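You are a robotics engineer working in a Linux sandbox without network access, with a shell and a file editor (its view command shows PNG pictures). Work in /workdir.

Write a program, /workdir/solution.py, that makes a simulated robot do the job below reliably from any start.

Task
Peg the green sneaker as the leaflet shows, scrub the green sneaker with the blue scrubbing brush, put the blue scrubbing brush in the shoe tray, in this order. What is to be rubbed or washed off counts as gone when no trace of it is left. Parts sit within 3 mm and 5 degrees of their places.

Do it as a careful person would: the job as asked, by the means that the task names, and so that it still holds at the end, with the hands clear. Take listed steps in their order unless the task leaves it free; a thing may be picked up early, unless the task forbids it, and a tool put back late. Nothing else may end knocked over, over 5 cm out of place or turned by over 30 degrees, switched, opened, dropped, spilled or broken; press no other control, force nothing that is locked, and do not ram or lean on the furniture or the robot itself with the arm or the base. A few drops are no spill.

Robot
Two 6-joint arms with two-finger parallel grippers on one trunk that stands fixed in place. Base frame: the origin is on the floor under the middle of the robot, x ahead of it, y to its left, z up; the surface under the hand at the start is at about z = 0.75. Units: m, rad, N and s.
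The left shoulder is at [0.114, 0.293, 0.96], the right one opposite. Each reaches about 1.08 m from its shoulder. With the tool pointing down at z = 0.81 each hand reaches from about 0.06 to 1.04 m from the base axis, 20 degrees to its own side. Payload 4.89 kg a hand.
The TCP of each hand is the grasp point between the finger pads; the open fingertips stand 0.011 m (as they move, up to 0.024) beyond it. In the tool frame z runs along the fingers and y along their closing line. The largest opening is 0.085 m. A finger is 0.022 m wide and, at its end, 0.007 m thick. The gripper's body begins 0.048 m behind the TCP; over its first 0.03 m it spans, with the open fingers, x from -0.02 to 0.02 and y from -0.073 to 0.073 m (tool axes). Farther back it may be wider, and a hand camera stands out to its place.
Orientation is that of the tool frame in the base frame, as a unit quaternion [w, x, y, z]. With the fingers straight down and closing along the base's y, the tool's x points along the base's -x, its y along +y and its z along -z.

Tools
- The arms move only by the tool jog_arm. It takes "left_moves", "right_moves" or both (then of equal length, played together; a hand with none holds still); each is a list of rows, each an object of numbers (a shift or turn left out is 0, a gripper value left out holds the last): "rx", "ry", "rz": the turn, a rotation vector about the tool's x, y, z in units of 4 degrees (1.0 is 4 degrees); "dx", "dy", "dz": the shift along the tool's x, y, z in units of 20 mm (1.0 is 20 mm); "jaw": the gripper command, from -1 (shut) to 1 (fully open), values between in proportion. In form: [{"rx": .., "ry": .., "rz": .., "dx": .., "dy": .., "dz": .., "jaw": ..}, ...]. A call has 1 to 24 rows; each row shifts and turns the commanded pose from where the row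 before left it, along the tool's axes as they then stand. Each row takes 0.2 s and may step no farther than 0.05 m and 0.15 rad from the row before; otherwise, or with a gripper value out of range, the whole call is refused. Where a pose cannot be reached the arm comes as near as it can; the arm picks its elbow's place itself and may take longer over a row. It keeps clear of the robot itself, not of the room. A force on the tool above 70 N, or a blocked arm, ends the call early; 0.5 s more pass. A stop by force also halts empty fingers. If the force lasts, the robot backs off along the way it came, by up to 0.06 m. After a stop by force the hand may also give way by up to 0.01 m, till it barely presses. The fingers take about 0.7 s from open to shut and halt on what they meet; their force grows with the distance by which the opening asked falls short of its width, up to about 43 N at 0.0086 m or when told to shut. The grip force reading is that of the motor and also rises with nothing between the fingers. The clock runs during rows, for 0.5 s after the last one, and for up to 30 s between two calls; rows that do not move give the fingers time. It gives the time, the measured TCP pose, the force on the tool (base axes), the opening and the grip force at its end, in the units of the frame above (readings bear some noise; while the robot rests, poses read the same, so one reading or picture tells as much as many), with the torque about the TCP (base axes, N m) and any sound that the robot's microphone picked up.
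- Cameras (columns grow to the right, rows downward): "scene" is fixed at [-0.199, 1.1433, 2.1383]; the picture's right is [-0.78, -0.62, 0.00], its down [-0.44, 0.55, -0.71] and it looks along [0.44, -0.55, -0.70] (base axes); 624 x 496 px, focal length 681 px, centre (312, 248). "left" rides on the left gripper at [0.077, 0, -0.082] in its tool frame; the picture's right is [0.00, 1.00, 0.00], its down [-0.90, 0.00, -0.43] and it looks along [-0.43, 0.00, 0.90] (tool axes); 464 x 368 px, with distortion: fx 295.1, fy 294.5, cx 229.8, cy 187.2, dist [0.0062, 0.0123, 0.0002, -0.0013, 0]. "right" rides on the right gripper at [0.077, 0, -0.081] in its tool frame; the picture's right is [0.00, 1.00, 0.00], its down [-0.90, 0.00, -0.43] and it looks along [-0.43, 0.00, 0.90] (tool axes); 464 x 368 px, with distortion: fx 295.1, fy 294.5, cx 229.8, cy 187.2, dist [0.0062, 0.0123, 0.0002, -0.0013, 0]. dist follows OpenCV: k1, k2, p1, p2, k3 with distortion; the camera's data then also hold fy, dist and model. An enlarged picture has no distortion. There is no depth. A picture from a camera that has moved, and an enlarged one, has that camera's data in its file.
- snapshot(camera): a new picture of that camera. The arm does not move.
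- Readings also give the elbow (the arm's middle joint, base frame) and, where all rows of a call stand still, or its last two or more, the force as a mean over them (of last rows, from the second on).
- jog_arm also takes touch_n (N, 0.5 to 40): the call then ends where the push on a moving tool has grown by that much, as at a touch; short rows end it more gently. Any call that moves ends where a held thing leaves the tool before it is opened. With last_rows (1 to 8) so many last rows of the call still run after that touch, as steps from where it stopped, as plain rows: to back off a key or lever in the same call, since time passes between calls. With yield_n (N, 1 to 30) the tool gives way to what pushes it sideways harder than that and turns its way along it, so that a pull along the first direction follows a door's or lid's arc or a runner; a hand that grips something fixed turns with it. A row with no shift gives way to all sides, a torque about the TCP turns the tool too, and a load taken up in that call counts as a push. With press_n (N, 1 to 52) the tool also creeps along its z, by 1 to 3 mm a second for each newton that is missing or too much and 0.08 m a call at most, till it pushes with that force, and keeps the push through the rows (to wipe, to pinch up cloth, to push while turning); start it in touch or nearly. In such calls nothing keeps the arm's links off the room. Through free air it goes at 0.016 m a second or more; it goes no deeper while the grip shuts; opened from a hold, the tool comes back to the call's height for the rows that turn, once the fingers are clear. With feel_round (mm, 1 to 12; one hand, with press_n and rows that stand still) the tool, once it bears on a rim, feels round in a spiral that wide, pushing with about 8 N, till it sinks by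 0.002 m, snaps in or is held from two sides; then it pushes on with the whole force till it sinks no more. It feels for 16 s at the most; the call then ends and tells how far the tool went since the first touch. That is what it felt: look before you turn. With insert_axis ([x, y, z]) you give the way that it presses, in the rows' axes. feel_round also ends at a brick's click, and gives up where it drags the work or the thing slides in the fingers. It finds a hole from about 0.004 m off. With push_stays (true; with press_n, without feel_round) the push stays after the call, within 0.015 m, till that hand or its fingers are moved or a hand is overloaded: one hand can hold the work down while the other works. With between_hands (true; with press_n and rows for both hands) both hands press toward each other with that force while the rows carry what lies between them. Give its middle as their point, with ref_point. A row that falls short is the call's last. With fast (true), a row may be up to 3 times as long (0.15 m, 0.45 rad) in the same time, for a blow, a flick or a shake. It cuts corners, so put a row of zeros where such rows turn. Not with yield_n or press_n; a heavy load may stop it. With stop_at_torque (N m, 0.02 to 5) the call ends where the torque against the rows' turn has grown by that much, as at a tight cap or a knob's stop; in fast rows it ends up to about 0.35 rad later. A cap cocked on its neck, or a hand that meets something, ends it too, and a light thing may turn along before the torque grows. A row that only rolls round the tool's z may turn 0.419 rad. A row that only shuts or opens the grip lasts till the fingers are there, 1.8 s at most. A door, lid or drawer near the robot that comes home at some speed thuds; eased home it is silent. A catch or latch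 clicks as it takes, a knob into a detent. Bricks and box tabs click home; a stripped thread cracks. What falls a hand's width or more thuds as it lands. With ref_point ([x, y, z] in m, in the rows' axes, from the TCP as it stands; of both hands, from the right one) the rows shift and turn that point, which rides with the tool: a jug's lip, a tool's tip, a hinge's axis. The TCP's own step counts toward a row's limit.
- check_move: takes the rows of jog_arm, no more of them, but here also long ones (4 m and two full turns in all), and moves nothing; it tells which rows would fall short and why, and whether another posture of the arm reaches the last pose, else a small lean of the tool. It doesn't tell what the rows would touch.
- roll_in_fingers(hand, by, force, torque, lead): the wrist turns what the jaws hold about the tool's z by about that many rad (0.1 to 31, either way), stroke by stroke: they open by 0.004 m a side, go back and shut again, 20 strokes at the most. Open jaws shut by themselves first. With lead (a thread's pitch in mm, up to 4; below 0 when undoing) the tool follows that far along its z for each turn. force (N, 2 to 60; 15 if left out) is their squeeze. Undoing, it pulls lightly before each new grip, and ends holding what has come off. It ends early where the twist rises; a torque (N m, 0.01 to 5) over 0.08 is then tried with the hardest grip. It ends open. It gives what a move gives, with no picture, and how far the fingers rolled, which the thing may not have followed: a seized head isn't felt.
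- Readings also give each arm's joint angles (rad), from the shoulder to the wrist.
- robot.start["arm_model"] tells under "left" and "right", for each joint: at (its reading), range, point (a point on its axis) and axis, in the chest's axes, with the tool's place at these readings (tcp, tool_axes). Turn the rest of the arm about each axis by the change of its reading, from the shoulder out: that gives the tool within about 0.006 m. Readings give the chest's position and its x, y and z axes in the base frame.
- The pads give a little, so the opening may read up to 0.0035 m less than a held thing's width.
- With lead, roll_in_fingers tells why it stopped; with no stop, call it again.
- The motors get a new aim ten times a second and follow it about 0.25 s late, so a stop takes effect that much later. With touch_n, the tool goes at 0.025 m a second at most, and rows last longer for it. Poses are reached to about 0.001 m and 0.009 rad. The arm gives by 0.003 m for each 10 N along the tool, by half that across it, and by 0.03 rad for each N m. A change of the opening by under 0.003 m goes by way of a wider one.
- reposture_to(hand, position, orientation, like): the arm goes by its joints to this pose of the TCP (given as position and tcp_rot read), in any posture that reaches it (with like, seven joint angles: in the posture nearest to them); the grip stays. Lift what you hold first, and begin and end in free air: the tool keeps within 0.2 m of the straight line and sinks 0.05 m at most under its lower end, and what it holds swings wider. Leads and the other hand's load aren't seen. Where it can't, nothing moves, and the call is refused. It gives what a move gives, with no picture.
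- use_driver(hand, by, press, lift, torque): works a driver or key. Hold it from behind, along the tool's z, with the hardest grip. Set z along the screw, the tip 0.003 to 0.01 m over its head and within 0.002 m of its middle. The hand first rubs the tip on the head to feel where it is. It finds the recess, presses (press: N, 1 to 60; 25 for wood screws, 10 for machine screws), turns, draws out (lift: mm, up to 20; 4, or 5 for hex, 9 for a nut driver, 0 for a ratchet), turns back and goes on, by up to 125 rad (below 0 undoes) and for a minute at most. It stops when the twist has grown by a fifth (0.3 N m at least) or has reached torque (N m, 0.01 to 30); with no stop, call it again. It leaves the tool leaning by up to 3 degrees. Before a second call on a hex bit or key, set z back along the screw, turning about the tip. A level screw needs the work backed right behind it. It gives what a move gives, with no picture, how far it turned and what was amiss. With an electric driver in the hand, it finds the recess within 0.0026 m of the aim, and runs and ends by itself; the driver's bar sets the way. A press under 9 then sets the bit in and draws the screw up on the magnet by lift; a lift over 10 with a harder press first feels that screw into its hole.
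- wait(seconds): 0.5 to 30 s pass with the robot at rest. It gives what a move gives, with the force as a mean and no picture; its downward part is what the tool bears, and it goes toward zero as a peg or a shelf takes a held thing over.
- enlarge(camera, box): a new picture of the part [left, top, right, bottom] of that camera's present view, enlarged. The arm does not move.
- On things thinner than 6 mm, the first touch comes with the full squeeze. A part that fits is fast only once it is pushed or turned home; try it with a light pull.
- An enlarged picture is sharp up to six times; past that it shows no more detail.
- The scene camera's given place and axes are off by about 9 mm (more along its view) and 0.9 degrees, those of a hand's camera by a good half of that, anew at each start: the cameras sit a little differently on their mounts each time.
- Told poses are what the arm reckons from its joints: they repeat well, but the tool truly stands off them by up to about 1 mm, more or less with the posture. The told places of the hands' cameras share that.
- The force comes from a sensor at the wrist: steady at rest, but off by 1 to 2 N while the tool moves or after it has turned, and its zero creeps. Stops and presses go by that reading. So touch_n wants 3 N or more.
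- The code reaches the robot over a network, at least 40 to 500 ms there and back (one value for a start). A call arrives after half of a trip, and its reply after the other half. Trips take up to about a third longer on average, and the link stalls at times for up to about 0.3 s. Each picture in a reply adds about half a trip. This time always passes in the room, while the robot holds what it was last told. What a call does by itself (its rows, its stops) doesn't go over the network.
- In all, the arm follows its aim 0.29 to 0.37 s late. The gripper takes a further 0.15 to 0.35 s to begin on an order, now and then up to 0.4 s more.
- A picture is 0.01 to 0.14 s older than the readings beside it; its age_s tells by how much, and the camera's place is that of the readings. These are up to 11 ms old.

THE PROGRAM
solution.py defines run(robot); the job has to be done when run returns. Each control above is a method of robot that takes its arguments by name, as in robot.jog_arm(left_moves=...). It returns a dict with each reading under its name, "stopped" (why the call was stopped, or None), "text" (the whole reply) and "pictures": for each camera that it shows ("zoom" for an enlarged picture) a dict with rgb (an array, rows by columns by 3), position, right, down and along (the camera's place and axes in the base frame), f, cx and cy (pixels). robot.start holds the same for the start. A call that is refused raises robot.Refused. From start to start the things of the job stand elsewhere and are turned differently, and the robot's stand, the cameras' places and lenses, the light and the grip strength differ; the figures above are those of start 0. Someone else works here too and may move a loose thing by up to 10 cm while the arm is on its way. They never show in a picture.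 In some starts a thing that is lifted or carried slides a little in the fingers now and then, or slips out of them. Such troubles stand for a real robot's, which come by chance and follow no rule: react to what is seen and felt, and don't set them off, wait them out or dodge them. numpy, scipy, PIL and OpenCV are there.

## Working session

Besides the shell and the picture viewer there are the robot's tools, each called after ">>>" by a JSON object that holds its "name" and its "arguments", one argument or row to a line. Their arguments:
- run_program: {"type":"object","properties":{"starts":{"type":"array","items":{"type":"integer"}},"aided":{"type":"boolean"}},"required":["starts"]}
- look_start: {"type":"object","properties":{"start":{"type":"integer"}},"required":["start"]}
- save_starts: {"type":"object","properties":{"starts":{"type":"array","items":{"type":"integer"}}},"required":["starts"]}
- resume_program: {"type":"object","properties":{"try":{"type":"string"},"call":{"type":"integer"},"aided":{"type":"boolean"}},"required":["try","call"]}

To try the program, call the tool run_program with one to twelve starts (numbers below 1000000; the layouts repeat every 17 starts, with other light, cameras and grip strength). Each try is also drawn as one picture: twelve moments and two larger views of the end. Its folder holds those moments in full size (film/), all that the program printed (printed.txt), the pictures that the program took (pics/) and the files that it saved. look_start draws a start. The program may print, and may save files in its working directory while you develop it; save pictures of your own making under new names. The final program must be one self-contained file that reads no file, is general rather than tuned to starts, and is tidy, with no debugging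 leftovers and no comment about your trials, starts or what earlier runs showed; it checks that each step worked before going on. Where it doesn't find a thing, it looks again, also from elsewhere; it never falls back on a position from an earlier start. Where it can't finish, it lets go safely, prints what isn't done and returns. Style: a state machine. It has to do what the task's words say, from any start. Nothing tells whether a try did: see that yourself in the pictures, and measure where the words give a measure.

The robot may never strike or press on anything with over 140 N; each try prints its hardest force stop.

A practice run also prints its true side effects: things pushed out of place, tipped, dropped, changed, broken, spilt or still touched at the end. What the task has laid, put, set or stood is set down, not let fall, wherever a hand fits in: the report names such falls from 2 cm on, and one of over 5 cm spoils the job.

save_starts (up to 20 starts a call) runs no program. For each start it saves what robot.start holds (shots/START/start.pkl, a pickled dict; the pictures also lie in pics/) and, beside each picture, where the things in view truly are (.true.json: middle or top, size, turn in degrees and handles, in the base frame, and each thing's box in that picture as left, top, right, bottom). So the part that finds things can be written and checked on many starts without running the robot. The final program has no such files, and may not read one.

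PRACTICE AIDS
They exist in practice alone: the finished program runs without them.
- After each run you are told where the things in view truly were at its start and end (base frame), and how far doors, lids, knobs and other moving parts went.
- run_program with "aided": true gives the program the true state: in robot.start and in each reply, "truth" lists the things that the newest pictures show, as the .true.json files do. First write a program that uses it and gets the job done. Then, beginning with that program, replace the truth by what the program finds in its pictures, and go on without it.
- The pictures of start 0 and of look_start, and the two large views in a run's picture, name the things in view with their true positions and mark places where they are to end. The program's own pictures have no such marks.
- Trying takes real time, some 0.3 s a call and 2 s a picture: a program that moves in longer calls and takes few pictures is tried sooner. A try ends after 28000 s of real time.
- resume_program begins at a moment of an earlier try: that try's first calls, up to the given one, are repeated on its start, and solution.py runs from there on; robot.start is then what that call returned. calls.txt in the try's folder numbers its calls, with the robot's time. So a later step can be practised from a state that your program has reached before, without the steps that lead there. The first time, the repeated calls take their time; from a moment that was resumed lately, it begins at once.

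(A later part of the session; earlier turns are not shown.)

```bash
cd /workdir/dev; cat src/a_head.py src/b_shapes.py
```

```text
"""Peg the green sneaker in its cradle, scrub it, and lay the brush in the shoe tray.

Lengths are in millimetres and angles in degrees; a pose is a 4 x 4 matrix in the base frame.
Things are found by fitting their outlines to the pictures of the two hand cameras.
"""
import contextlib
import itertools
from collections import Counter, namedtuple

import cv2
import numpy as np
from numpy.linalg import inv, norm
from scipy.optimize import least_squares
from scipy.spatial.transform import Rotation

TABLE = 750.0


# ---------------------------------------------------------------- poses

def frame(rotation, position):
    pose = np.eye(4)
    pose[:3, :3], pose[:3, 3] = rotation, position
    return pose


def shift(x=0.0, y=0.0, z=0.0):
    return frame(np.eye(3), (x, y, z))


def twist(step):
    """The pose of a shift step[:3] and a rotation vector step[3:]."""
    return frame(Rotation.from_rotvec(step[3:], degrees=True).as_matrix(), step[:3])


def untwist(pose):
    return np.r_[pose[:3, 3], Rotation.from_matrix(pose[:3, :3]).as_rotvec(degrees=True)]


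def turn(x=0.0, y=0.0, z=0.0):
    return twist(np.array([0, 0, 0, x, y, z], float))


def down(heading=0.0, lean=0.0, roll=0.0):
    """Fingers down and closing across the heading; a lean brings the wrist back."""
    return turn(z=heading) @ turn(x=roll) @ turn(y=180 - lean)


def spot(pose):
    return shift(*pose[:3, 3])


def level(pose, z):
    return shift(*pose[:2, 3], z) @ turn(z=yaw_of(pose))


def unrolled(pose, height):
    """The pose of a rod, whose axis lies at a height over its origin, with its roll taken out."""
    pitch = -np.degrees(np.arcsin(pose[2, 0]))
    return spot(pose @ shift(z=height)) @ turn(z=yaw_of(pose)) @ turn(y=pitch) @ shift(z=-height)


def yaw_of(pose):
    return np.degrees(np.arctan2(pose[1, 0], pose[0, 0]))


def tilt_of(pose):
    return np.degrees(np.arccos(np.clip(pose[2, 2], -1, 1)))


def wrap(angle, middle=0.0, period=360.0):
    return (angle - middle + period / 2) % period + middle - period / 2


def apply(pose, points):
    return np.asarray(points, float) @ pose[:3, :3].T + pose[:3, 3]


def apart(a, b):
    """The level distance between two poses."""
    return norm(a[:2, 3] - b[:2, 3])


def close_to(a, b, distance, angle, period=360.0):
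    return apart(a, b) < distance and abs(wrap(yaw_of(a) - yaw_of(b), 0, period)) < angle


def resample(path, step):
    """The rows of a path, with more between them wherever they lie over a step apart."""
    path = np.asarray(path, float)
    pieces = [np.linspace(a, b, int(norm(b - a) / step) + 1, endpoint=False) for a, b in zip(path, path[1:])]
    return np.concatenate([*pieces, path[-1:]])


def box(x, y, z):
    return np.array(list(itertools.product(x, y, z)), float)


def ring(x, y, z, radius, count=16):
    angle = np.linspace(0, 2 * np.pi, count + 1)
    return np.c_[x + radius * np.cos(angle), y + radius * np.sin(angle), np.full(count + 1, z)]


# ---------------------------------------------------------------- what the things look like

# A tint weighs the square roots of red, green and blue so that an edge of the thing reads about 1.
GREEN, RED, BLUE = (-8, 8, 0), (5, -5, 0), (-4, 0, 4)
YELLOW, PALE_BLUE = (1.5, 3, -4.5), (-2, 0, 5)
LIGHT, DARK = (2, 2, 2), (-2.5, -1.5, -0.5)

# lines: edges on the surface, with the tint on their left as seen from above;
# bodies: convex parts whose outline shows; probes: pairs of points, the first richer in the tint;
# base: the height at which it lies; cell, yaws: the search's grid; step: the edges' sampling;
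# need: the share of edges that must be found; plain: points of one colour; slack: how far a fit may
# leave its start, as shifts and turns in the thing's axes. A thing's origin is under its middle.
Shape = namedtuple("Shape", "lines bodies probes base cell yaws step need plain slack",
                   defaults=[None, (30, 30, 1, 0.3, 0.3, 15)])


def dot_probes(x, y, z, radius, tint):
    return [((x, y, z), tuple(point), tint) for point in ring(x, y, z, radius, 4)[:4]]


def side_probes(lines, margin, step):
    probes = []
    for line, tint in lines:
        path = resample(line, step)
        for a, b in zip(path, path[1:]):
            middle = np.r_[(a + b)[:2] / 2, 10 * np.round((a + b)[2] / 20)]
            left = np.cross((0, 0, 1), b - a) * margin / norm((b - a)[:2])
            probes.append((middle + left, middle - left, tint))
    return probes


def rim_lines(length, width, z):
    """The straight parts of a tray's outer edge."""
    x, y = length / 2, width / 2
    return [(np.array(line) * (side, side, 1), LIGHT) for side in (1, -1)
            for line in ([(18 - x, -y, z), (x - 18, -y, z)], [(x, 18 - y, z), (x, y - 18, z)])]


# The cradle: x runs from heel to toe, y away from the fence.
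SOCKETS = {"heel": (-163.0, -22.8), "toe": (163.7, -55.0), "lace": (4.4, 44.8)}
SOCKET_TOP = 23.0
FENCE = box((-133.7, 133.7), (-99.7, -90.5), (4.5, 59))
CRADLE = Shape(
    lines=rim_lines(390.3, 230.7, 22.3) + [(ring(x, y, SOCKET_TOP, 5.8), DARK) for x, y in SOCKETS.values()] * 2,
    bodies=[(FENCE, BLUE)],
    probes=[((x, -96, 55), (x, -96 + side, 55), BLUE) for x in (-125, -60, 60, 125) for side in (-45, 45)]
    + [((x, -96, 55), (1.3 * x, -96, 55), BLUE) for x in (-128, 128, -122, 122)]
    + side_probes(rim_lines(390, 230, 20), 7, 70),
    base=TABLE, cell=4, yaws=np.arange(-180, 180, 3), step=4, need=0.52)

# A bar lies along x and has a hole near each end.
BAR_BODY = box((-83, 83), (-15, 15), (0, 18))
BAR = Shape(
    lines=[(ring(x, 0, 18.4, 3.5), DARK) for x in (-55, 55)] * 4,
    bodies=[(BAR_BODY, DARK)],
    probes=[probe for x in (-55, 55) for probe in dot_probes(x, 0, 18, 9, DARK)] * 2
    + [((x, 0, 18), (x, side, 18), DARK) for x in (-70, -20, 20, 70) for side in (-24, 24)],
    base=TABLE + 4, cell=1.5, yaws=np.arange(0, 180, 2), step=6, need=0.6,
    plain=box((-75, -68, *range(-42, 43, 7), 68, 75), (-9, 0, 9), (18,)),
    slack=(30, 30, 4, 0.3, 0.3, 15))
BAR_ON_EDGE = Shape(
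    lines=[], bodies=[(box((-83, 83), (-9, 9), (0, 30)), DARK)],
    probes=[((x, 0, 30), (x, side, 30), DARK) for x in range(-72, 73, 36) for side in (-26, 26)]
    + [((x, 0, 30), (1.3 * x, 0, 30), DARK) for x in (-76, 76)] * 2,
    base=TABLE + 4, cell=2.5, yaws=np.arange(0, 180, 3), step=4, need=0.75,
    plain=box(range(-66, 67, 6), (0,), (30,)))

# A peg's frame is at its shoulder, over the pin.
PEG_BODY = np.concatenate([ring(0, 0, z, radius, 24) for z, radius in ((1, 10.8), (67.5, 10.8), (70.5, 9))])
PEG = Shape(
    lines=[], bodies=[(PEG_BODY, YELLOW)],
    probes=[((0, 0, z), tuple(point), YELLOW) for z in (5, 35, 65) for point in ring(0, 0, z, 22, 4)[:4]]
    + [((0, 0, 65), (0, 0, 110), YELLOW), ((0, 0, 5), (0, 0, -45), YELLOW)] * 2,
    base=TABLE + 26, cell=3, yaws=[0], step=3, need=0.85)

PEG_LYING_DOWN = shift(35, 0, 11) @ turn(y=-90)   # its pin points along x
LYING_PEG = Shape(
    lines=[], bodies=[(apply(PEG_LYING_DOWN, PEG_BODY), YELLOW)],
    probes=[((x, 0, 20), (x, side, 20), YELLOW) for x in (-25, 0, 25) for side in (-19, 19)]
    + [((x, 0, 20), (1.6 * x, 0, 20), YELLOW) for x in (-28, 28)],
    base=TABLE + 2, cell=3, yaws=np.arange(0, 180, 10), step=3, need=0.7)

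# The sneaker lies on its side: x runs to the toe, y from the sole to the collar.
SNEAKER_LINES = [
    ([(129.3, -62.7, 88), (119.3, -65.3, 95), (104.3, -68.7, 102), (79.3, -72.9, 107.5), (50, -75.3, 109),
      (19, -75.3, 104), (-21, -75.3, 92), (-61, -75.3, 84), (-101, -75.3, 80), (-121, -75.3, 74.5),
      (-136, -75.3, 66)], RED),
    ([(-139, -52, 61), (-121, -52.3, 72), (-101, -52.2, 77), (-51, -52.1, 83)], GREEN),
    ([(-54.7, -45.5, 84.5), (-88.2, -20.7, 82), (-100.7, -13.9, 80.5), (-120.7, -4.9, 73.5),
      (-136.7, -2.8, 61.5)], GREEN),
    ([(-136, 12, 58), (-121, 12.5, 71), (-101, 10.6, 79), (-75.7, 10.9, 84), (-45.7, 17.5, 85),
      (-28.7, 13.6, 83.5), (-0.7, -3.6, 89), (17.6, -16.2, 95.5), (25.2, -25.5, 99.5), (21.4, -49.5, 101)], GREEN),
    ([(25, -52.5, 102), (59, -52.4, 106), (84.3, -48.9, 103.5), (104.3, -45.8, 98.5), (119.3, -42.4, 91)], GREEN),
    ([(-61.8, 77.5, 89), (-63.2, 68.9, 89.5), (-85.9, 62, 87.5), (-106.1, 52.4, 80.5)], GREEN)]
SNEAKER_OUTLINE = [(x, y, 65) for x, y in ((-146, -78), (-139, 57), (-45, 82), (-22, 73), (-22, 45), (35, 7),
                                           (142, -32), (148, -60), (70, -82), (-146, -78))]
SNEAKER = Shape(
    lines=SNEAKER_LINES, bodies=[],
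    probes=side_probes(SNEAKER_LINES[1:], 7, 35)
    + [((x, y, 80), (-40, -8, 80), GREEN) for x, y in ((-50, 35), (-55, 60), (-75, 50))],
    base=TABLE + 4, cell=3, yaws=np.arange(-180, 180, 3), step=3, need=0.55)
# Lines over its panels, clear of the scuffs, on which suds show; each with a line of the same colour
# that they don't reach, and by how much the two may differ when the panel is clean.
BARE_GREEN, BARE_CREAM = [(-74, 32, 86), (-58, 50, 89)], [(-105, 0, 79), (-80, 2, 84)]
PANELS = {
    "forefoot": ([(29, -36, 102), (60, -41, 104), (90, -40, 100), (26, -47, 102), (55, -48, 105), (80, -46, 103),
                  (105, -42, 97), (126, -36, 86), (126, -30, 84), (119, -25, 86), (70, -24, 98), (38, -19, 98)],
                 BARE_GREEN, 0.06),
    "side": ([(-66, -22, 86), (-52, -15, 88), (-49, -2, 88), (-38, -1, 89)], BARE_CREAM, 0.012),
    "heel": ([(-100, -46, 78), (-120, -46, 73), (-134, -47, 65), (-115, -41, 75), (-76, -41, 83), (-92, -31, 81),
              (-120, -30, 74), (-135, -30, 65), (-134, -21, 66), (-105, -23, 79)], BARE_GREEN, 0.06),
    "groove": ([(-54, -49.5, 83), (-100, -49.5, 77), (-120, -49.5, 72), (-132, -49, 65)], BARE_GREEN, 0.06),
    "collar": ([(-104, 16, 78), (-118, 16, 73), (-128, 17, 65), (-127, 31, 66), (-112, 43, 77), (-84, 42, 86),
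                (-84, 36, 86), (-112, 36, 77), (-122, 28, 71), (-115, 20, 75), (-82, 23, 84)], BARE_GREEN, 0.06)}

# The brush lies with its bristles up or down; x runs from the head to the tail.
BRUSH_SIDE = np.array([(-117.5, 0, 8), (-113, 12, 8), (-99, 22, 7), (-79, 24.5, 5), (-60, 20.3, 4), (-45, 11.3, 5),
                       (-20, 8.3, 6), (10, 9.6, 6), (40, 11, 6), (90, 7.6, 6), (112.5, 7.5, 6), (118, 0, 7)])
BRUSH_HEAD = -79.0
FLIP = shift(z=30) @ turn(x=180)


def brush_shape(side, tint, need):
    lines = [(side[::-1], tint), (side * (1, -1, 1), tint)]
    height = 10 * round(side[6, 2] / 10)
    probes = [((x, 0, height), (x, y, height), BLUE) for x in (-25, 15, 55) for y in (-20, 20)]
    return Shape(lines=lines, bodies=[], probes=probes + side_probes(lines, 6, 35),
                 base=TABLE, cell=3, yaws=np.arange(-180, 180, 3), step=3, need=need)


BRUSH_UP = brush_shape(BRUSH_SIDE, PALE_BLUE, 0.68)
BRUSH_DOWN = brush_shape(np.c_[BRUSH_SIDE[:, :2], (29, 28, 27, 25, 23) + (24,) * 7], (-6, 0, 6), 0.6)

TRAY = Shape(
    lines=rim_lines(341, 211, 12.5), bodies=[], probes=side_probes(rim_lines(341, 211, 12.5), 8, 45),
    base=TABLE, cell=4, yaws=np.arange(0, 180, 3), step=6, need=0.55)
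```

```bash
cd /workdir/dev; cat src/c_vision.py; cat hook.py; cat build.py
```

```text
# ---------------------------------------------------------------- seeing

ASKEW = (30, 30, 15, 20, 15, 15)   # the slack of a fit to a thing that has fallen


def camera_pose(picture):
    axes = np.column_stack([picture[key] for key in ("right", "down", "along")])
    return frame(Rotation.from_matrix(axes).as_matrix(), 1000 * np.asarray(picture["position"]))


def finger_outlines(gap):
    """Convex bodies in the tool frame that cover the fingers and their links."""
    half = gap / 2
    tip = np.interp(gap, (0, 45, 85), (24, 21, 10))
    finger = np.r_[box((-12, 12), (half - 1, half + 9), (tip,)),
                   box((-14, 14), (half - 1, half + 20), (tip - 42,))]
    links = np.r_[box((-16, 16), (half - 1, half + 34), (tip - 42,)), box((-21, 21), (0, 70), (-55,))]
    return [body * (1, side, 1) for body in (finger, links) for side in (1, -1)]


class View:
    """One picture of a hand camera, with what the fingers hide marked as unseen."""

    def __init__(self, picture, correction, mount, gap):
        self.told = camera_pose(picture)
        self.pose = self.told @ correction
        self.tool = self.told @ inv(mount)
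        self.rgb = picture["rgb"]
        self.matrix = np.array([[picture["f"], 0, picture["cx"] - 0.5],
                                [0, picture.get("fy", picture["f"]), picture["cy"] - 0.5], [0, 0, 1]])
        self.dist = np.asarray(picture.get("dist", np.zeros(5)), float)
        self.free = np.full(self.rgb.shape[:2], 255, np.uint8)
        for body in finger_outlines(gap):
            pixels = self.project(apply(self.tool, body))
            cv2.fillConvexPoly(self.free, cv2.convexHull(pixels.astype(np.int32)), 0)
        self.image = cv2.GaussianBlur(np.sqrt(self.rgb.astype(np.float32) / 255), (0, 0), 0.7)
        self.image[self.free == 0] = np.nan

    def depth(self, points):
        return np.maximum((points - self.pose[:3, 3]) @ self.pose[:3, 2], 5.0)

    def project(self, points):
        flat = (points - self.pose[:3, 3]) @ self.pose[:3, :2] / self.depth(points)[..., None]
        x, y = flat[..., 0], flat[..., 1]
        k1, k2, p1, p2 = self.dist[:4]
        r = np.minimum(x * x + y * y, 1.5)
        gain = 1 + k1 * r + k2 * r * r
        flat = np.stack([x * gain + 2 * p1 * x * y + p2 * (r + 2 * x * x),
                         y * gain + 2 * p2 * x * y + p1 * (r + 2 * y * y)], -1)
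        return flat * np.diag(self.matrix)[:2] + self.matrix[:2, 2]

    def sample(self, pixels):
        """Colours at a 2-D array of pixels; NaN where nothing is seen."""
        return cv2.remap(self.image, pixels.astype(np.float32), None, cv2.INTER_LINEAR,
                         borderValue=(np.nan,) * 3)

    def colours(self, pose, points):
        return self.sample(self.project(apply(pose, points))[None])[0]


def calibrate(views):
    """The camera's true pose on its mount, from the features that pairs of views share."""
    sift = cv2.SIFT_create(contrastThreshold=0.015, enable_precise_upscale=True)
    rays, marks = [], []
    for view in views:
        grey = cv2.createCLAHE(2.0, (4, 4)).apply(cv2.cvtColor(view.rgb, cv2.COLOR_RGB2GRAY))
        keys, mark = sift.detectAndCompute(grey, cv2.erode(view.free, np.ones((15, 15))))
        flat = cv2.undistortPoints(np.array([[key.pt] for key in keys]), view.matrix, view.dist)
        rays.append(np.c_[flat[:, 0], np.ones(len(keys))])
        marks.append(np.sqrt(mark / mark.sum(1, keepdims=True)))
    pairs = []
    for i, j in itertools.combinations(range(len(views)), 2):
        gap = np.sqrt(np.maximum(2 - 2 * marks[i] @ marks[j].T, 0))
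        best, (first, second) = gap.argmin(1), np.sort(gap, 1)[:, :2].T
        good = np.flatnonzero((first < 0.8 * second) & (gap.argmin(0)[best] == np.arange(len(best))))
        pairs += [np.r_[i, j, rays[i][k], rays[j][best[k]]] for k in good]
    pairs = np.array(pairs)
    told = np.array([view.told for view in views])

    def misses(step, pairs):
        """By how many pixels each pair of rays fails to meet, and how far off it does."""
        one, two = (told @ twist(step))[pairs[:, :2].astype(int).T]
        a = np.einsum("nij,nj->ni", one[:, :3, :3], pairs[:, 2:5] / norm(pairs[:, 2:5], axis=1)[:, None])
        b = np.einsum("nij,nj->ni", two[:, :3, :3], pairs[:, 5:8] / norm(pairs[:, 5:8], axis=1)[:, None])
        base, normal = two[:, :3, 3] - one[:, :3, 3], np.cross(a, b)
        spread = np.hypot(norm(np.cross(base, a), axis=1), norm(np.cross(base, b), axis=1))
        reach = (np.cross(base, b) * normal).sum(1) / ((normal ** 2).sum(1) + 1e-12)
        return views[0].matrix[0, 0] * (base * normal).sum(1) / (spread + 1e-9), reach

    step = np.zeros(6)
    for limit, scale in ((15, 3), (4, 1), (1.5, 0.4)):
        miss, reach = misses(step, pairs)
        kept = pairs[(abs(miss) < limit) & (reach > 150) & (reach < 650)]
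        _, group, size = np.unique(kept[:, :2] @ (100, 1), return_inverse=True, return_counts=True)
        weight = np.sqrt(np.minimum(1, 60 / size[group]))
        step = least_squares(
            lambda s: np.r_[weight * np.arcsinh(misses(s, kept)[0] / scale), s / (8, 8, 8, 1, 1, 1)], step).x
    return twist(step), len(kept)


def edge_samples(view, shape, pose):
    """Points on the shape's edges, the picture's directions across them, and their tints."""
    paths = [(resample(line, shape.step), tint) for line, tint in shape.lines]
    for body, tint in shape.bodies:
        hull = cv2.convexHull(view.project(apply(pose, body)).astype(np.float32),
                              clockwise=True, returnPoints=False)[:, 0]
        paths.append((resample(body[np.r_[hull, hull[0]]], shape.step), tint))
    points = np.concatenate([(path[1:] + path[:-1]) / 2 for path, _ in paths])
    along = np.concatenate([np.diff(view.project(apply(pose, path)), axis=0) for path, _ in paths])
    tints = np.concatenate([np.tile(tint, (len(path) - 1, 1)) for path, tint in paths])
    return points, along[:, ::-1] * (1, -1) / (norm(along, axis=1)[:, None] + 1e-9), tints


def find_edges(view, shape, pose, reach):
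    """For each sample in view: its point, normal, edge pixel, edge strength and pixels per mm."""
    points, normals, tints = edge_samples(view, shape, pose)
    pixels = view.project(apply(pose, points))
    scale = view.matrix[0, 0] / view.depth(apply(pose, points))
    span = np.maximum(reach * scale, 2.0)[:, None]
    width = np.maximum(0.7 * scale, 1.5)[:, None]
    offsets = span * np.linspace(-1, 1, 41)
    before, after = (view.sample(pixels[:, None] + (offsets + side)[..., None] * normals[:, None])
                     for side in (-width, width))
    rise = np.einsum("nmc,nc->nm", after - before, tints)
    seen = np.isfinite(rise[:, 20])
    rise = np.fmax(rise, 0)
    near = (rise * np.exp(-0.7 * (offsets / span) ** 2)).argmax(1)
    peak = np.where(abs(np.arange(41) - near[:, None]) <= 1.5 * width / span * 20, rise, 0)
    strength = peak.max(1)
    peak = np.maximum(peak - 0.75 * strength[:, None], 0) + 1e-12
    found = pixels + normals * ((peak * offsets).sum(1) / peak.sum(1))[:, None]
    return [column[seen] for column in (points, normals, found, strength, scale)]


def fit(views, shape, start, slack=None, reach=6.0, in_view=0.4, pivot=shift()):
    """Refine a pose on the edges. Returns it and the share of edges that bear it out."""
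    def moved(step):
        return start @ pivot @ twist(step) @ inv(pivot)

    def errors(step, edges):
        pose = moved(step)
        return np.concatenate([((view.project(apply(pose, points)) - found) * normals).sum(1)
                               / np.maximum(0.5 * scale, 0.7)
                               for view, (points, normals, found, _, scale) in zip(views, edges)])

    step = np.zeros(6)
    for span in np.geomspace(reach, 2.0, 8):
        edges = [find_edges(view, shape, moved(step), span) for view in views]
        strength = np.concatenate([edge[3] for edge in edges])
        if len(strength) < 12:
            return start, 0.0
        for _ in range(3):
            error = errors(step, edges)
            slope = np.column_stack([errors(step + nudge, edges) - error for nudge in 0.01 * np.eye(6)]) / 0.01
            weight = np.clip(2 * strength - 0.3, 0, 1) / (1 + (error / (0.5 * span)) ** 2) ** 2
            prior = 4 / np.square(slack or shape.slack)
            step = step - np.linalg.solve(slope.T @ (weight[:, None] * slope) + np.diag(prior),
                                          slope.T @ (weight * error) + prior * step)
    pose = moved(step)
    total = sum(len(edge_samples(view, shape, pose)[0]) for view in views)
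    borne = (strength > 0.25) & (abs(errors(step, edges)) < 2.0)
    return pose, borne.sum() / max(len(borne), in_view * total)


def search(view, shape, centre, span):
    """Rough poses, best first, at which the shape's probes respond within span of a place."""
    cell = shape.cell
    places = np.array([probe[:2] for probe in shape.probes], float)
    size = 2 * int(span / cell) + 1
    rim = int(norm(places[..., :2], axis=2).max() / cell) + 2
    axis = cell * (np.arange(size + 2 * rim) - size // 2 - rim)
    layers = {}

    def layer(place, tint):
        key = (round(place[2]), tint)
        if key not in layers:
            grid = np.stack(np.meshgrid(axis, axis, [place[2]], indexing="ij"), -1)[:, :, 0]
            layers[key] = view.sample(view.project(grid + (*centre[:2, 3], shape.base))) @ np.float32(tint)
        i, j = rim + np.round(place[:2] / cell).astype(int)
        return layers[key][i:i + size, j:j + size]

    best, best_yaw = np.zeros((2, size, size), np.float32)
    for yaw in shape.yaws:
        score = sum(np.minimum(np.fmax(layer(inner, probe[2]) - layer(outer, probe[2]), 0), 0.7)
                    for (inner, outer), probe in zip(apply(turn(z=yaw), places), shape.probes))
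        best_yaw[score > best] = yaw
        best = np.maximum(best, score)
    best = cv2.GaussianBlur(best, (0, 0), 0.7)
    around = cv2.dilate(best, np.ones((2 * int(8 / cell) + 1,) * 2))
    peaks = np.argwhere((best == around) & (best > 0.25 * len(places)))
    for i, j in sorted(peaks.tolist(), key=lambda peak: -best[tuple(peak)]):
        pose = shift(*centre[:2, 3] + axis[[rim + i, rim + j]], shape.base) @ turn(z=best_yaw[i, j])
        if is_plain(view, shape, pose):
            yield pose


def is_plain(view, shape, pose):
    """Whether the part of a thing that has no marks shows none."""
    if shape.plain is None:
        return True
    colours = view.colours(pose, shape.plain)
    colours = colours[np.isfinite(colours[:, 0])]
    return len(colours) > 10 and np.percentile(abs(colours - np.median(colours, 0)).max(1), 85) < 0.06


def detect(view, shape, centre, span, count=4):
    """The poses of all things of a shape that the view shows near a place, best first."""
    found = []
    roughs = [level(centre, shape.base), *itertools.islice(search(view, shape, centre, span), count)]
    fits = [fit([view], shape, rough, reach=shape.cell + 5, in_view=0.8) for rough in roughs]
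    for pose, share in sorted(fits, key=lambda entry: -entry[1]):
        if share >= shape.need and is_plain(view, shape, pose) and all(apart(pose, other) > 20 for other in found):
            found.append(pose)
    return found


def detect_askew(view, shapes, centre, span):
    """Shapes, rough poses and shares of things that may lie propped on others."""
    found = []
    for shape, lift in itertools.product(shapes, (0, 10, 20, 32)):
        for rough in itertools.islice(search(view, shape._replace(base=shape.base + lift), centre, span), 3):
            pose, share = fit([view], shape, rough, ASKEW, shape.cell + 6, 0.8)
            if is_plain(view, shape, pose):
                found.append((shape, pose, share))
    return found


def pin_contrast(views, peg):
    """How much the place of a lying peg's pin differs from what is beside it."""
    pin, beside = (box((41, 45, 49), y, (13,)) for y in ((-3, -1.5, 0, 1.5, 3), (-12, -10, 10, 12)))
    return np.nansum([abs(view.colours(peg, pin) - np.median(view.colours(peg, beside), 0)).mean()
                      for view in views])


def bristles_up(views, brush):
    """Whether the brush's head shows white rather than the blue of its handle."""
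    head, handle = (np.nanmedian([view.colours(brush, box(x, (-3, 0, 3), (12,))) @ BLUE for view in views])
                    for x in (range(-95, -62, 4), range(-20, 60, 10)))
    return head < 0.6 * handle


def suds_left(views, sneaker):
    """For each panel, how bluish it is at its worst, as a share of its limit; a glint shows in one view only."""
    def blueness(line):
        colours = np.array([view.colours(sneaker, resample(line, 0.5)) for view in views])
        blue = np.fmin.reduce(colours[..., 2] / colours[..., 1])
        return np.convolve(blue[np.isfinite(blue)], np.full(10, 0.1), "valid")

    return {name: (blueness(line).max() - np.median(blueness(bare))) / limit
            for name, (line, bare, limit) in PANELS.items()}




# ======== development hook ========
import pickle, time, sys, traceback
_ZOOM=False
_LOG=open('log.txt','w',buffering=1); _S=dict(n=0,t=0,pic=0,truth=[]); _NAMES=('rest bar','holding peg','green sneaker','blue scrubbing brush','scrubbing cradle','shoe tray')
np.set_printoptions(precision=1,suppress=True,linewidth=200)
def _log(*a): print('%4d %6.1f'%(_S['n'],_S['t']),*a,file=_LOG)
def _pp(P): return '(%.1f %.1f %.1f | yaw %.1f tilt %.1f)'%(*P[:3,3],yaw_of(P),tilt_of(P))
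def _sn(shape):
    for k,v in globals().items():
        if isinstance(v,Shape) and v.lines is shape.lines and v.bodies is shape.bodies: return k
    return '?'
class _Robot:
    def __init__(s,r): s._r=r; s.start=r.start; s.Refused=r.Refused
    def __getattr__(s,name):
        f=getattr(s._r,name)
        def call(**kw):
            key=next((k for k in kw if k.endswith('_moves')),None)
            if name=='jog_arm' and _S.get('drop') is not None and len(kw)==1 and getattr(_S['job'],key[:-6]).holding and 'dx' in kw[key][0]:
                if _S['drop']<len(kw[key]):
                    H=getattr(_S['job'],key[:-6]); k=_S['drop']; _S['drop']=None; rows=[dict(x) for x in kw[key][:k+4]]; rows[k]['jaw']=min(1,2*(H.gap+16)/85-1)
                    _log('FORCED DROP'); call(**{key:rows}); return call(**{key:[{'jaw':-1.0}]})
                _S['drop']-=len(kw[key])
            r=f(**kw); _S['n']+=1; _S['t']=r.get('t',_S['t'])
            if name in('jog_arm','wait'):
                h='left' if 'left_moves' in kw else 'right'; rows=kw.get(h+'_moves',[]); o={k:(np.round(v,2).tolist() if isinstance(v,list) else v) for k,v in kw.items() if 'moves' not in k}
                known={'stopped','text','t','pictures','truth','chest position','chest axes'}
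                extra={k:v for k,v in r.items() if k not in known and not k.startswith(('left','right'))}
                _log('   jog',h[0],len(rows),o or '',rows[0].get('jaw','') if rows else '',np.array(r[h+'_position'])*1000,'F',r[h+'_contact_force'],'M',r[h+'_moment'],'gap',r[h+'_finger_gap'],r[h+'_grip_force'],(r['stopped'] or '')[11:].replace('hand): the force on the tool changed by as much as was asked','touch')[:70].split('; the comm')[0],{k:str(v)[:60] for k,v in extra.items() if 'row' not in str(v)} or '')
                if 'out of reach' in r['text']: i=r['text'].index('out of reach'); _log('   REACH',r['text'][max(0,i-80):i+260].replace('\n',' | '),r[h+'_joint angles'],r[h+'_elbow'])
            elif name=='check_move': _log('   check',r['text'][:60])
            else:
                t=r.get('truth',[]); t=t.get('things',t) if isinstance(t,dict) else t; _S['truth']=[x for x in t if x['name'] in _NAMES and 'centre' in x]
                p=dict(list(r['pictures'].values())[0]); p['rgb']=cv2.imencode('.png',p['rgb'])[1]; _S['last']=p
                if name=='enlarge': pickle.dump(dict(pic=p,truth=_S['truth'],corr=_S['corr'],mount=_S['mount'],gap=_S['gap']),open('z%04d.pkl'%_S['n'],'wb'))
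                _log('  ',name,'; '.join('%s %s %s/%s'%(x['name'].split()[-1],[round(1000*c) for c in x['centre']],x.get('yaw'),x.get('tilt')) for x in _S['truth']))
            return r
        return call
_look=Hand.look
def _look2(s,*a,**k):
    v=_look(s,*a,**k); _S.update(corr=s.correction,mount=s.mount,gap=s.gap)
    pickle.dump(dict(pic=_S['last'],truth=_S['truth'],corr=s.correction,mount=s.mount,gap=s.gap,side=s.side),open('v%04d.pkl'%_S['n'],'wb'))
    return v
Hand.look=_look2
_fit=fit; _S['quiet']=0
def fit(views,shape,start,*a,**k):
    p,q=_fit(views,shape,start,*a,**k)
    _S.setdefault('fits',[]).append((_S['n'],_sn(shape),start,p,q))
    if not _S['quiet'] or q>=0.5 and _S['quiet']==1: _log('     fit',_sn(shape),_pp(p),'q %.2f'%q,'d',untwist(inv(start)@p))
    return p,q
_da=detect_askew
def detect_askew(*a,**k):
    _S['quiet']=2; t=time.process_time(); r=_da(*a,**k); _S['quiet']=0; _log('     askew',len(r),'%.1fs'%(time.process_time()-t)); return r
_detect=detect
def detect(*a,**k):
    _S['quiet']=1; r=_detect(*a,**k); _S['quiet']=0; _log('     detect',_sn(a[1]),len(r)); return r
_ih=Job.in_hand
def _ih2(s,shape,*a,**k):
    _S['quiet']=2; n=len(_S.setdefault('fits',[])); g0=s.grip
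    try: res=_ih(s,shape,*a,**k)
    finally: _S['quiet']=0; q=max([f[4] for f in _S['fits'][n:]]+[0])
    _log('     in_hand',_sn(shape),_pp(s.left.pose@inv(s.grip)),'q %.2f of %d'%(q,len(_S['fits'])-n),'slid',untwist(g0@inv(s.grip)))
    return res
Job.in_hand=_ih2
_sl=suds_left
def suds_left(views,sn):
    r=_sl(views,sn); _log('     SUDS',{k:round(float(v),3) for k,v in r.items()},_pp(sn),'in cradle',untwist(inv(_S['job'].cradle)@sn)); return r
_bu=bristles_up
def bristles_up(*a):
    r=_bu(*a); _log('     bristles_up',r); return r
def _wrap(name):
    f=getattr(Job,name)
    def g(s):
        d={k:v for k,v in s.__dict__.items() if k not in('left','right','robot','troubles') and not callable(v)}
        for h in('left','right'): d[h]={k:v for k,v in getattr(s,h).__dict__.items() if k!='robot'}
        d['lanes']=[tuple(l) for l in d['lanes']]
        pickle.dump((name,d),open('state%04d.pkl'%_S['n'],'wb')); _log('STATE',name)
        pickle.dump(_S.get('fits',[]),open('fits.pkl','wb'))
        _S['job']=s; _S['drop']=None; _S['state']=name
        for st,vis,lo,hi in _DROPS:
            if st==name and s.visits[name]==vis: _S['drop']=int(_S['rng'].integers(lo,hi))
        try: return f(s)
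        except Setback as e: _log('SETBACK',e); raise
    setattr(Job,name,g)
for _n in _STATES: _wrap(_n)
def _final(job):
    H=job.left; sn=job.sneaker; _log('FINAL LOOK')
    for x,roll in((-80,12),(0,0),(85,-12)):
        T=sn@shift(x,-15,88); H.travel(H.viewpoint(T,215,yaw_of(sn)+90,-14,roll),within=np.inf); H.look_closely(T)
    H.park()
def run(robot):
    r=_Robot(robot); _S['rng']=np.random.default_rng(int(robot.start['pictures']['left']['rgb'].sum())+_SEED if robot.start.get('pictures') else _SEED)
    if _RESUME:
        name,d=pickle.loads(bytes.fromhex(_RESUME)); _S['n']=_CALL
        job=Job.__new__(Job)
        for h in('left','right'):
            H=Hand.__new__(Hand); H.__dict__.update(d.pop(h)); H.robot=r; H.__dict__.setdefault('first_pose',H.home); H.home=dict(left=LEFT_HOME,right=RIGHT_HOME)[h]; d[h]=H
        r0=type('R',(),{})(); job.__dict__.update(d); 
        job.visits[name]-=1; job.troubles=(Setback,r.Refused)
        for k,v in _DEFAULTS.items(): job.__dict__.setdefault(k,v)
        job.survey=lambda: _JUMP or name
    else: job=Job(r)
    for k in _STOP: setattr(job,k,lambda:'done')
    try:
        job.run()
        if _ZOOM and not job.undone: _final(job)
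    except Exception: _log(traceback.format_exc()); raise
    finally: pickle.dump(_S.get('fits',[]),open('fits.pkl','wb')); _log('END')
"""build.py [final] [resume=run:call] [stop=state,..] [jump=state]"""
import sys,glob,re
src=''.join(open(f).read() for f in sorted(glob.glob('/workdir/dev/src/*.py')))
A=dict((a.split('=')+[''])[:2] for a in sys.argv[1:])
if 'final' not in A:
    if 'extra' in A: src+='\n'+open(A['extra']).read()
    job=src[src.index('    # -------- states'):]
    states=[n for n in re.findall(r'    def (\w+)\(self\):',job) if re.search(r'"%s"'%n,src)]
    blob,call='',0
    if 'resume' in A:
        run,call=A['resume'].split(':'); call=int(call); blob=open('/workdir/runs/%s/state%04d.pkl'%(run,call),'rb').read().hex()
    src+='\n_STATES=%r\n_RESUME=%r\n_CALL=%r\n_STOP=%r\n_JUMP=%r\n_DEFAULTS=%s\n'%(states,blob,call,[s for s in A.get('stop','').split(',') if s],A.get('jump'),A.get('defaults','{}'))+'_DROPS=%r\n_SEED=%s\n'%([(x.split(':')[0],*map(int,x.split(':')[1:])) for x in A.get('drops','').split(',') if x],A.get('seed',0))+open('/workdir/dev/hook.py').read()
    print(states)
open('/workdir/solution.py','w').write(src); compile(src,'solution.py','exec'); print(len(src.splitlines()),'lines')
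```

```bash
cd /workdir/dev; ls ../runs | grep 045; W=190 ./lg 045_start105 118 175 | cut -c1-190 | head -90
```

```text
045_start100
045_start101
045_start102
045_start103
045_start104
045_start105
045_start106
045_start107
 118 202.0 jog l 1 [608.3 48.4 853.6] F [0.5,0.2,-4.7] M [-0.34,0.12,-0.02] gap 0.0703 40.2 
 119 203.6 jog l 4 {'touch_n': 7} [609.1 47.7 842.9] F [-0.7,-0.2,-2.6] M [-0.32,-0.09,0.01] gap 0.0703 39.4 row 4 (left touch 
 120 204.8 jog l 1 1.0 [608.3 47.4 843.2] F [-0.1,0.6,0.5] M [-0.08,-0.01,0.0] gap 0.0847 0.1 
 121 206.4 jog l 4 [608.5 47.7 902.9] F [-0.6,-0.3,0.0] M [0.05,-0.09,0.01] gap 0.0847 0.1 
 121 206.4 STATE check_sneaker
 122 209.9 jog l 14 [ 679.4 119. 1056.7] F [1.5,-1.9,0.2] M [0.12,0.28,-0.1] gap 0.0847 0.1 
 123 209.9 fit SNEAKER (658.0 117.8 772.2 | yaw -91.1 tilt 0.0) q 0.90 d [ 0.6 0.8 0.2 -0. -0. -0.9]
 123 209.9 fit SNEAKER (658.0 117.7 772.2 | yaw -91.1 tilt 0.0) q 0.90 d [-5.4 0.8 0.2 -0. -0. -1.1]
 123 209.9 fit CRADLE (660.0 118.9 750.4 | yaw -90.3 tilt 0.1) q 0.64 d [ 0.2 -0.3 0.4 0.1 0. -0. ]
 123 209.9 fit CRADLE (660.0 118.9 750.4 | yaw -90.3 tilt 0.1) q 0.64 d [ 0.2 -4.3 0.4 0.1 0. -0.3]
 123 209.9 STATE check_pegs
 124 212.1 jog l 3 [ 598.4 130.4 1040.6] F [0.8,-0.8,0.1] M [0.0,0.18,-0.09] gap 0.0847 0.0 
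 125 212.1 fit CRADLE (660.7 118.9 750.1 | yaw -90.4 tilt 0.4) q 0.68 d [-0. 0.7 0.1 0.4 -0.2 -0.1]
 125 212.1 fit CRADLE (660.7 118.9 750.1 | yaw -90.4 tilt 0.4) q 0.68 d [ 0.3 -7.3 0.1 0.4 -0.1 2.6]
 125 212.1 fit PEG (705.3 114.3 773.4 | yaw -90.4 tilt 0.4) q 0.00 d [ 0. -0. 0. 0. 0. 0.]
 125 212.1 fit PEG (604.4 -44.4 773.1 | yaw -90.4 tilt 0.4) q 0.00 d [ 0. -0. 0. 0. 0. 0.]
 125 212.1 fit PEG (638.8 282.1 772.5 | yaw -90.4 tilt 0.4) q 0.00 d [ 0. -0. 0. 0. 0. 0.]
 125 212.1 STATE take_peg
 126 215.0 jog l 7 [ 877.1 168.9 1008.7] F [0.9,-1.4,-0.1] M [0.06,0.2,-0.09] gap 0.0847 0.1 
 126 215.0 REACH ,0.0,0.112,1.192,1.562,0.129] | left_elbow: [0.4421,0.36,1.1359] | left hand out of reach,approached as far as the arm can: row 7 (row 7: joint 3 at its end (1 is at the sho
 127 215.9 jog l 1 [ 877.9 169.1 1008.3] F [0.9,-1.6,-0.1] M [0.1,0.19,-0.11] gap 0.0847 0.0 
 127 215.9 REACH 0.0,0.099,1.187,1.562,0.129] | left_elbow: [0.4427,0.3599,1.133] | left hand out of reach,approached as far as the arm can: row 1 (row 1: joint 3 at its end (1 is at the sho
 128 215.9 fit PEG (937.1 219.9 775.9 | yaw -3.4 tilt 0.1) q 1.00 d [ 1.1 4.9 -0.1 0. -0.1 -3.4]
 128 215.9 fit PEG (937.1 219.9 775.9 | yaw -3.4 tilt 0.1) q 1.00 d [-4.9 -4.1 -0.1 0. -0.1 -3.4]
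 128 215.9 fit PEG (937.1 284.6 775.8 | yaw 1.9 tilt 0.1) q 1.00 d [ 7.1 3.6 -0.2 -0. -0.1 1.9]
 128 215.9 fit PEG (937.2 155.0 775.9 | yaw -5.1 tilt 0.1) q 1.00 d [ 1.2 6. -0.1 0. -0.1 -5.1]
 130 218.0 jog l 1 -0.15294117647058825 [ 877.8 169.1 1008.2] F [1.2,-1.6,-0.1] M [0.09,0.23,-0.1] gap 0.0365 0.1 
 131 219.5 jog l 4 [932.7 155.6 901.3] F [1.1,-1.3,0.3] M [0.08,0.21,-0.07] gap 0.0365 0.1 
 132 219.5 fit PEG (937.5 154.9 775.9 | yaw -6.7 tilt 0.1) q 1.00 d [ 0.3 -0. -0. -0. -0. -1.6]
 133 220.8 jog l 2 [934.1 156.1 875.8] F [0.5,-1.3,0.5] M [0.08,0.14,-0.07] gap 0.0365 0.2 
 134 223.3 jog l 9 {'touch_n': 5} [933.9 156.1 833.3] F [0.4,0.8,-0.3] M [-0.11,0.07,-0.03] gap 0.0365 0.0 
 135 224.8 jog l 1 -1.0 [933.9 156.1 833.4] F [0.7,0.5,-0.1] M [-0.07,0.1,-0.04] gap 0.0216 41.4 
 136 226.3 jog l 4 [934.1 155.9 859.3] F [0.3,0.6,-0.8] M [-0.08,0.04,-0.02] gap 0.0216 41.9 
 137 227.6 jog l 3 [884.2 156.2 881.6] F [0.7,-0.3,-0.9] M [0.04,0.09,-0.01] gap 0.0216 41.7 
 137 227.6 STATE set_peg
 138 229.5 jog l 6 [788.4 303.6 878.9] F [-0.2,0.3,-0.6] M [-0.04,-0.05,-0.02] gap 0.0 11.8 
 138 229.5 SETBACK the left hand lost what it held
 139 230.5 jog r 1 [ 429.2 -559.8 1080.5] F [-0.4,0.5,0.0] M [-0.05,-0.07,0.0] gap 0.0852 0.0 row 1 (left hand): the held thing left the tool {'stopped in row 1 (left hand)': 'the held thing
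 140 231.4 jog l 1 [788.1 303.4 879. ] F [0.4,-0.1,-0.5] M [0.0,0.04,0.0] gap 0.0 33.6 
 141 232.7 jog l 3 [788.2 303.4 918.7] F [0.5,0.3,-0.9] M [-0.05,0.05,-0.02] gap 0.0 33.6 
 141 232.7 STATE check_pegs
 142 235.0 jog l 8 [ 598.8 129.7 1040.2] F [0.0,0.9,-0.3] M [-0.12,0.01,-0.04] gap 0.0 34.0 
 143 235.0 fit CRADLE (660.3 118.4 750.6 | yaw -90.4 tilt 0.4) q 0.68 d [ 0.5 -0.3 0.6 0.4 -0.2 0. ]
 143 235.0 fit PEG (704.9 113.8 773.9 | yaw -90.4 tilt 0.4) q 0.00 d [-0. 0. 0. 0. 0. -0.]
 143 235.0 fit PEG (604.1 -44.9 773.7 | yaw -90.4 tilt 0.4) q 0.00 d [ 0. -0. -0. 0. 0. -0.]
 143 235.0 fit PEG (638.4 281.6 772.9 | yaw -90.4 tilt 0.4) q 0.00 d [-0. 0. 0. 0. 0. -0.]
 143 235.0 STATE retrieve_peg
 144 238.5 jog l 7 [ 660.7 419.4 1066.5] F [0.5,-0.1,0.1] M [-0.02,0.09,-0.03] gap 0.0 33.6 
 145 238.5 fit TRAY (707.6 449.4 750.2 | yaw 5.7 tilt 0.0) q 0.93 d [-2.7 -2.3 0.2 0. -0. -0.3]
 145 238.5 fit TRAY (681.9 446.9 750.2 | yaw 5.7 tilt 0.0) q 0.73 d [-0.3 -1.1 0.2 0. -0. -3.3]
 145 238.5 fit TRAY (657.9 444.4 750.1 | yaw 5.7 tilt 0.0) q 0.67 d [-0.1 0.5 0.1 0. -0. -3.3]
 146 241.4 jog l 5 [812.9 305. 978. ] F [0.5,-0.1,-0.1] M [-0.01,0.07,-0.02] gap 0.0 33.3 
 147 241.4 askew 24 0.5s
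 148 245.7 jog l 10 [774.2 351.7 982.5] F [-0.8,1.4,-0.5] M [-0.14,-0.15,0.09] gap 0.0 33.7 
 149 245.7 fit LYING_PEG (789.2 311.0 754.4 | yaw 108.5 tilt 6.5) q 0.72 d [ 15.4 -3.5 -19.2 -2.4 -25.6 2.5]
 149 245.7 fit LYING_PEG (782.4 308.7 753.3 | yaw 108.8 tilt 27.2) q 0.72 d [ 12. 2.8 -17.1 25.1 -22.8 9.7]
 149 245.7 fit PEG (778.7 337.8 767.4 | yaw 11.9 tilt 51.7) q 0.53 d [-10.1 29.4 -22. 42.6 11.1 9.6]
 149 245.7 fit PEG (799.4 281.6 762.2 | yaw 17.6 tilt 64.1) q 0.61 d [ 7.8 -24.4 -18.2 -42.8 -9.2 5.7]
 149 245.7 fit LYING_PEG (792.3 312.1 754.9 | yaw 108.6 tilt 21.5) q 0.83 d [ 1.6 -4. -3. -14.7 -4.1 0.2]
 149 245.7 fit LYING_PEG (793.4 312.3 754.9 | yaw 108.4 tilt 27.4) q 0.75 d [ 3.4 -6.1 -7.4 -23.2 -9.4 -1.6]
 149 245.7 fit PEG (798.5 278.2 763.8 | yaw 17.6 tilt 85.6) q 0.85 d [ 3.9 -22.1 -25.1 -62.7 -7.9 0.4]
 149 245.7 fit PEG (777.5 342.6 760.4 | yaw 10.4 tilt 60.9) q 0.61 d [ -6.6 20.7 -22. 38.3 13.2 -0.3]
 150 247.6 jog l 1 -0.15294117647058825 [774.2 351.8 982.5] F [-0.9,1.5,-0.3] M [-0.13,-0.16,0.09] gap 0.036 0.1 
 151 249.3 jog l 5 [788.4 312.9 840.8] F [-0.9,1.4,0.2] M [-0.13,-0.18,0.07] gap 0.036 0.0 
 152 250.2 jog l 1 [788.4 313. 840.9] F [-0.4,1.4,0.1] M [-0.13,-0.12,0.07] gap 0.036 0.1 
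 153 253.2 jog l 13 {'touch_n': 5} [788.4 312.8 795.9] F [-0.3,-0.9,0.8] M [0.08,0.01,-0.01] gap 0.036 0.0 row 12 (left touch 
 153 253.2 SETBACK the left hand met something on its way down
 154 254.1 jog r 1 [ 429.2 -559.7 1080.6] F [-0.3,0.5,-0.4] M [-0.06,-0.05,0.01] gap 0.0852 0.1 
 155 255.0 jog l 1 [788.4 312.8 795.9] F [-0.1,-0.8,0.3] M [0.11,-0.01,-0.01] gap 0.036 0.1 
 156 256.3 jog l 3 [788.1 313. 835.2] F [-0.2,0.0,-0.9] M [0.0,-0.04,-0.03] gap 0.036 0.0 
 156 256.3 STATE check_pegs
 157 259.2 jog l 11 [ 599. 130.2 1040.9] F [0.9,-0.3,-1.1] M [-0.02,0.13,-0.09] gap 0.036 0.0 
 158 259.2 fit CRADLE (660.5 118.5 750.1 | yaw -90.4 tilt 0.4) q 0.68 d [-0.1 0.1 0.1 0.4 -0.2 -0. ]
 158 259.2 fit PEG (705.1 113.9 773.5 | yaw -90.4 tilt 0.4) q 0.00 d [-0. 0. 0. -0. 0. -0.]
 158 259.2 fit PEG (604.2 -44.8 773.2 | yaw -90.4 tilt 0.4) q 0.00 d [ 0. 0. 0. -0. 0. -0.]
 158 259.2 fit PEG (638.6 281.7 772.5 | yaw -90.4 tilt 0.4) q 0.00 d [ 0. 0. 0. -0. 0. -0.]
 158 259.2 STATE retrieve_peg
 159 262.1 jog l 8 [ 717.8 450.1 1067.6] F [0.3,-1.6,0.1] M [0.12,0.12,-0.11] gap 0.036 0.1 
 160 262.1 fit TRAY (707.4 449.8 750.1 | yaw 5.8 tilt 0.1) q 0.82 d [-0.1 0.3 0.1 -0. -0.1 0. ]
 160 262.1 fit TRAY (707.4 449.8 750.1 | yaw 5.8 tilt 0.1) q 0.82 d [ 3.9 0.1 0.1 -0. -0.1 2.8]
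 160 262.1 fit TRAY (747.5 453.8 750.2 | yaw 5.8 tilt 0.1) q 0.64 d [ 3.9 -0.3 0.2 -0. -0.1 -3.2]
 161 265.0 jog l 5 [813.2 304.8 978. ] F [1.6,-0.9,0.0] M [0.01,0.27,-0.11] gap 0.036 0.0 
 162 265.0 askew 24 0.5s
 163 268.5 jog l 10 [773.7 353. 983.4] F [0.7,-0.6,-0.2] M [0.09,0.11,-0.02] gap 0.036 0.1 
 164 268.5 fit LYING_PEG (782.6 309.9 754.8 | yaw 108.4 tilt 23.4) q 0.91 d [ 15.5 1.8 -18.7 21.4 -28. 9.4]
 164 268.5 fit LYING_PEG (781.6 307.9 752.4 | yaw 108.4 tilt 27.8) q 0.52 d [ 10.8 3.1 -17.5 23.6 -18.9 7.8]
 164 268.5 fit LYING_PEG (785.9 310.3 755.8 | yaw 108.7 tilt 14.9) q 0.77 d [ 5.1 -0.2 -8.4 10.6 -11.9 4.2]
 164 268.5 fit LYING_PEG (783.8 310.7 754.5 | yaw 108.0 tilt 17.2) q 0.82 d [ 2.8 6.6 -5.2 27.6 -7.9 0.1]
 164 268.5 fit PEG (778.1 338.4 772.4 | yaw 9.6 tilt 52.9) q 0.53 d [-11.7 27.8 -28.3 42.6 15.4 9.1]
 164 268.5 fit PEG (799.2 279.8 763.9 | yaw 14.6 tilt 68.8) q 0.71 d [ 7.9 -26.5 -17.3 -47.2 -12.1 -0.3]
```

```bash
cd /workdir/dev; cat lib.py | head -60; ls ../runs/045_start105/*.pkl | xargs -n1 basename | tr '\n' ' '
```

```text
import sys; sys.path.insert(0,"/workdir/dev")
import glob,pickle,os,sys,time
exec(''.join(open(f).read() for f in sorted(glob.glob('/workdir/dev/src/[a-d]_*.py'))))
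from data import load,SUR,mont,things
np.set_printoptions(precision=2,suppress=True,linewidth=170)
MOUNT=frame(np.array([[0,1,0],[-0.9028,0,-0.43],[-0.43,0,0.9028]]).T,(76.8,0,-82))
def mk(p,corr=np.eye(4),gap=85): return View(p,corr,MOUNT,gap)
def draw(view,shape,pose,im=None,sc=2,col=(255,0,255)):
    if im is None:
        im=view.rgb.copy(); c,_=cv2.findContours(255-view.free,cv2.RETR_LIST,cv2.CHAIN_APPROX_NONE); cv2.drawContours(im,c,-1,(255,0,0),1)
        im=cv2.resize(im,None,fx=sc,fy=sc,interpolation=cv2.INTER_CUBIC)
    if shape is not None:
      P,N,T=edge_samples(view,shape,pose)
      for u in view.project(apply(pose,P)): cv2.circle(im,tuple(((u+0.5)*sc-0.5).round().astype(int).tolist()),0 if sc<2 else 1,col,-1)
    return im
def tpose(t,z,dyaw=0): return shift(t['centre'][0]*1000,t['centre'][1]*1000,z)@turn(z=t['yaw']+dyaw)
def cals():
    if os.path.exists('/workdir/dev/cal2.pkl'): return pickle.load(open('/workdir/dev/cal2.pkl','rb'))
    C={}
    for d in SUR:
        S=load(d); C[d]=dict(l=calibrate([mk(S[k]) for k in 'o0 o1 s0 s1 s2 s3 s4 s5 s6 s7 c0 c1 c2 r0 r2'.split()])[0],r=calibrate([mk(S['b%d'%k]) for k in range(6)])[0])
    pickle.dump(C,open('/workdir/dev/cal2.pkl','wb')); return C
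def vload(run,n,pre='v'):
    d=pickle.load(open('/workdir/runs/%s/%s%04d.pkl'%(run,pre,n),'rb')); p=dict(d['pic']); p['rgb']=cv2.imdecode(p['rgb'],1); v=View(p,d['corr'],d['mount'],d['gap']); v.truth=d['truth']; v.gap=d['gap']; return v
def vfits(run,n): return [f for f in pickle.load(open('/workdir/runs/%s/fits.pkl'%run,'rb')) if f[0]==n]
def vshow(run,n,sc=1,qmin=0.0):
    v=vload(run,n); im=draw(v,None,None,sc=sc); F=vfits(run,n)
    for name in {f[1] for f in F}:
        best=max(f[4] for f in F if f[1]==name)
        for f in F:
            if f[1]==name and f[4]>=max(qmin,min(best,0.65)) and name!='?': draw(v,globals()[name],f[3],im,sc)
    cv2.putText(im,'%s %d'%(run[-7:],n),(3,12),0,0.45,(255,255,0)); return im
fits.pkl state0000.pkl state0017.pkl state0019.pkl state0028.pkl state0037.pkl state0039.pkl state0051.pkl state0060.pkl state0069.pkl state0071.pkl state0073.pkl state0079.pkl state0093.pkl state0095.pkl state0101.pkl state0107.pkl state0109.pkl state0115.pkl state0121.pkl state0123.pkl state0125.pkl state0137.pkl state0141.pkl state0143.pkl state0156.pkl state0158.pkl state0171.pkl state0173.pkl state0186.pkl state0188.pkl state0201.pkl state0203.pkl state0216.pkl v0003.pkl v0005.pkl v0007.pkl v0009.pkl v0011.pkl v0013.pkl v0015.pkl v0017.pkl v0019.pkl v0021.pkl v0024.pkl v0030.pkl v0039.pkl v0041.pkl v0044.pkl v0053.pkl v0056.pkl v0062.pkl v0071.pkl v0073.pkl v0076.pkl v0081.pkl v0083.pkl v0085.pkl v0087.pkl v0089.pkl v0095.pkl v0098.pkl v0103.pkl v0109.pkl v0112.pkl v0117.pkl v0123.pkl v0125.pkl v0128.pkl v0132.pkl v0143.pkl v0145.pkl v0147.pkl v0149.pkl v0158.pkl v0160.pkl v0162.pkl v0164.pkl v0173.pkl v0175.pkl v0177.pkl v0179.pkl v0188.pkl v0190.pkl v0192.pkl v0194.pkl v0203.pkl v0205.pkl v0207.pkl v0209.pkl v0218.pkl 
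```

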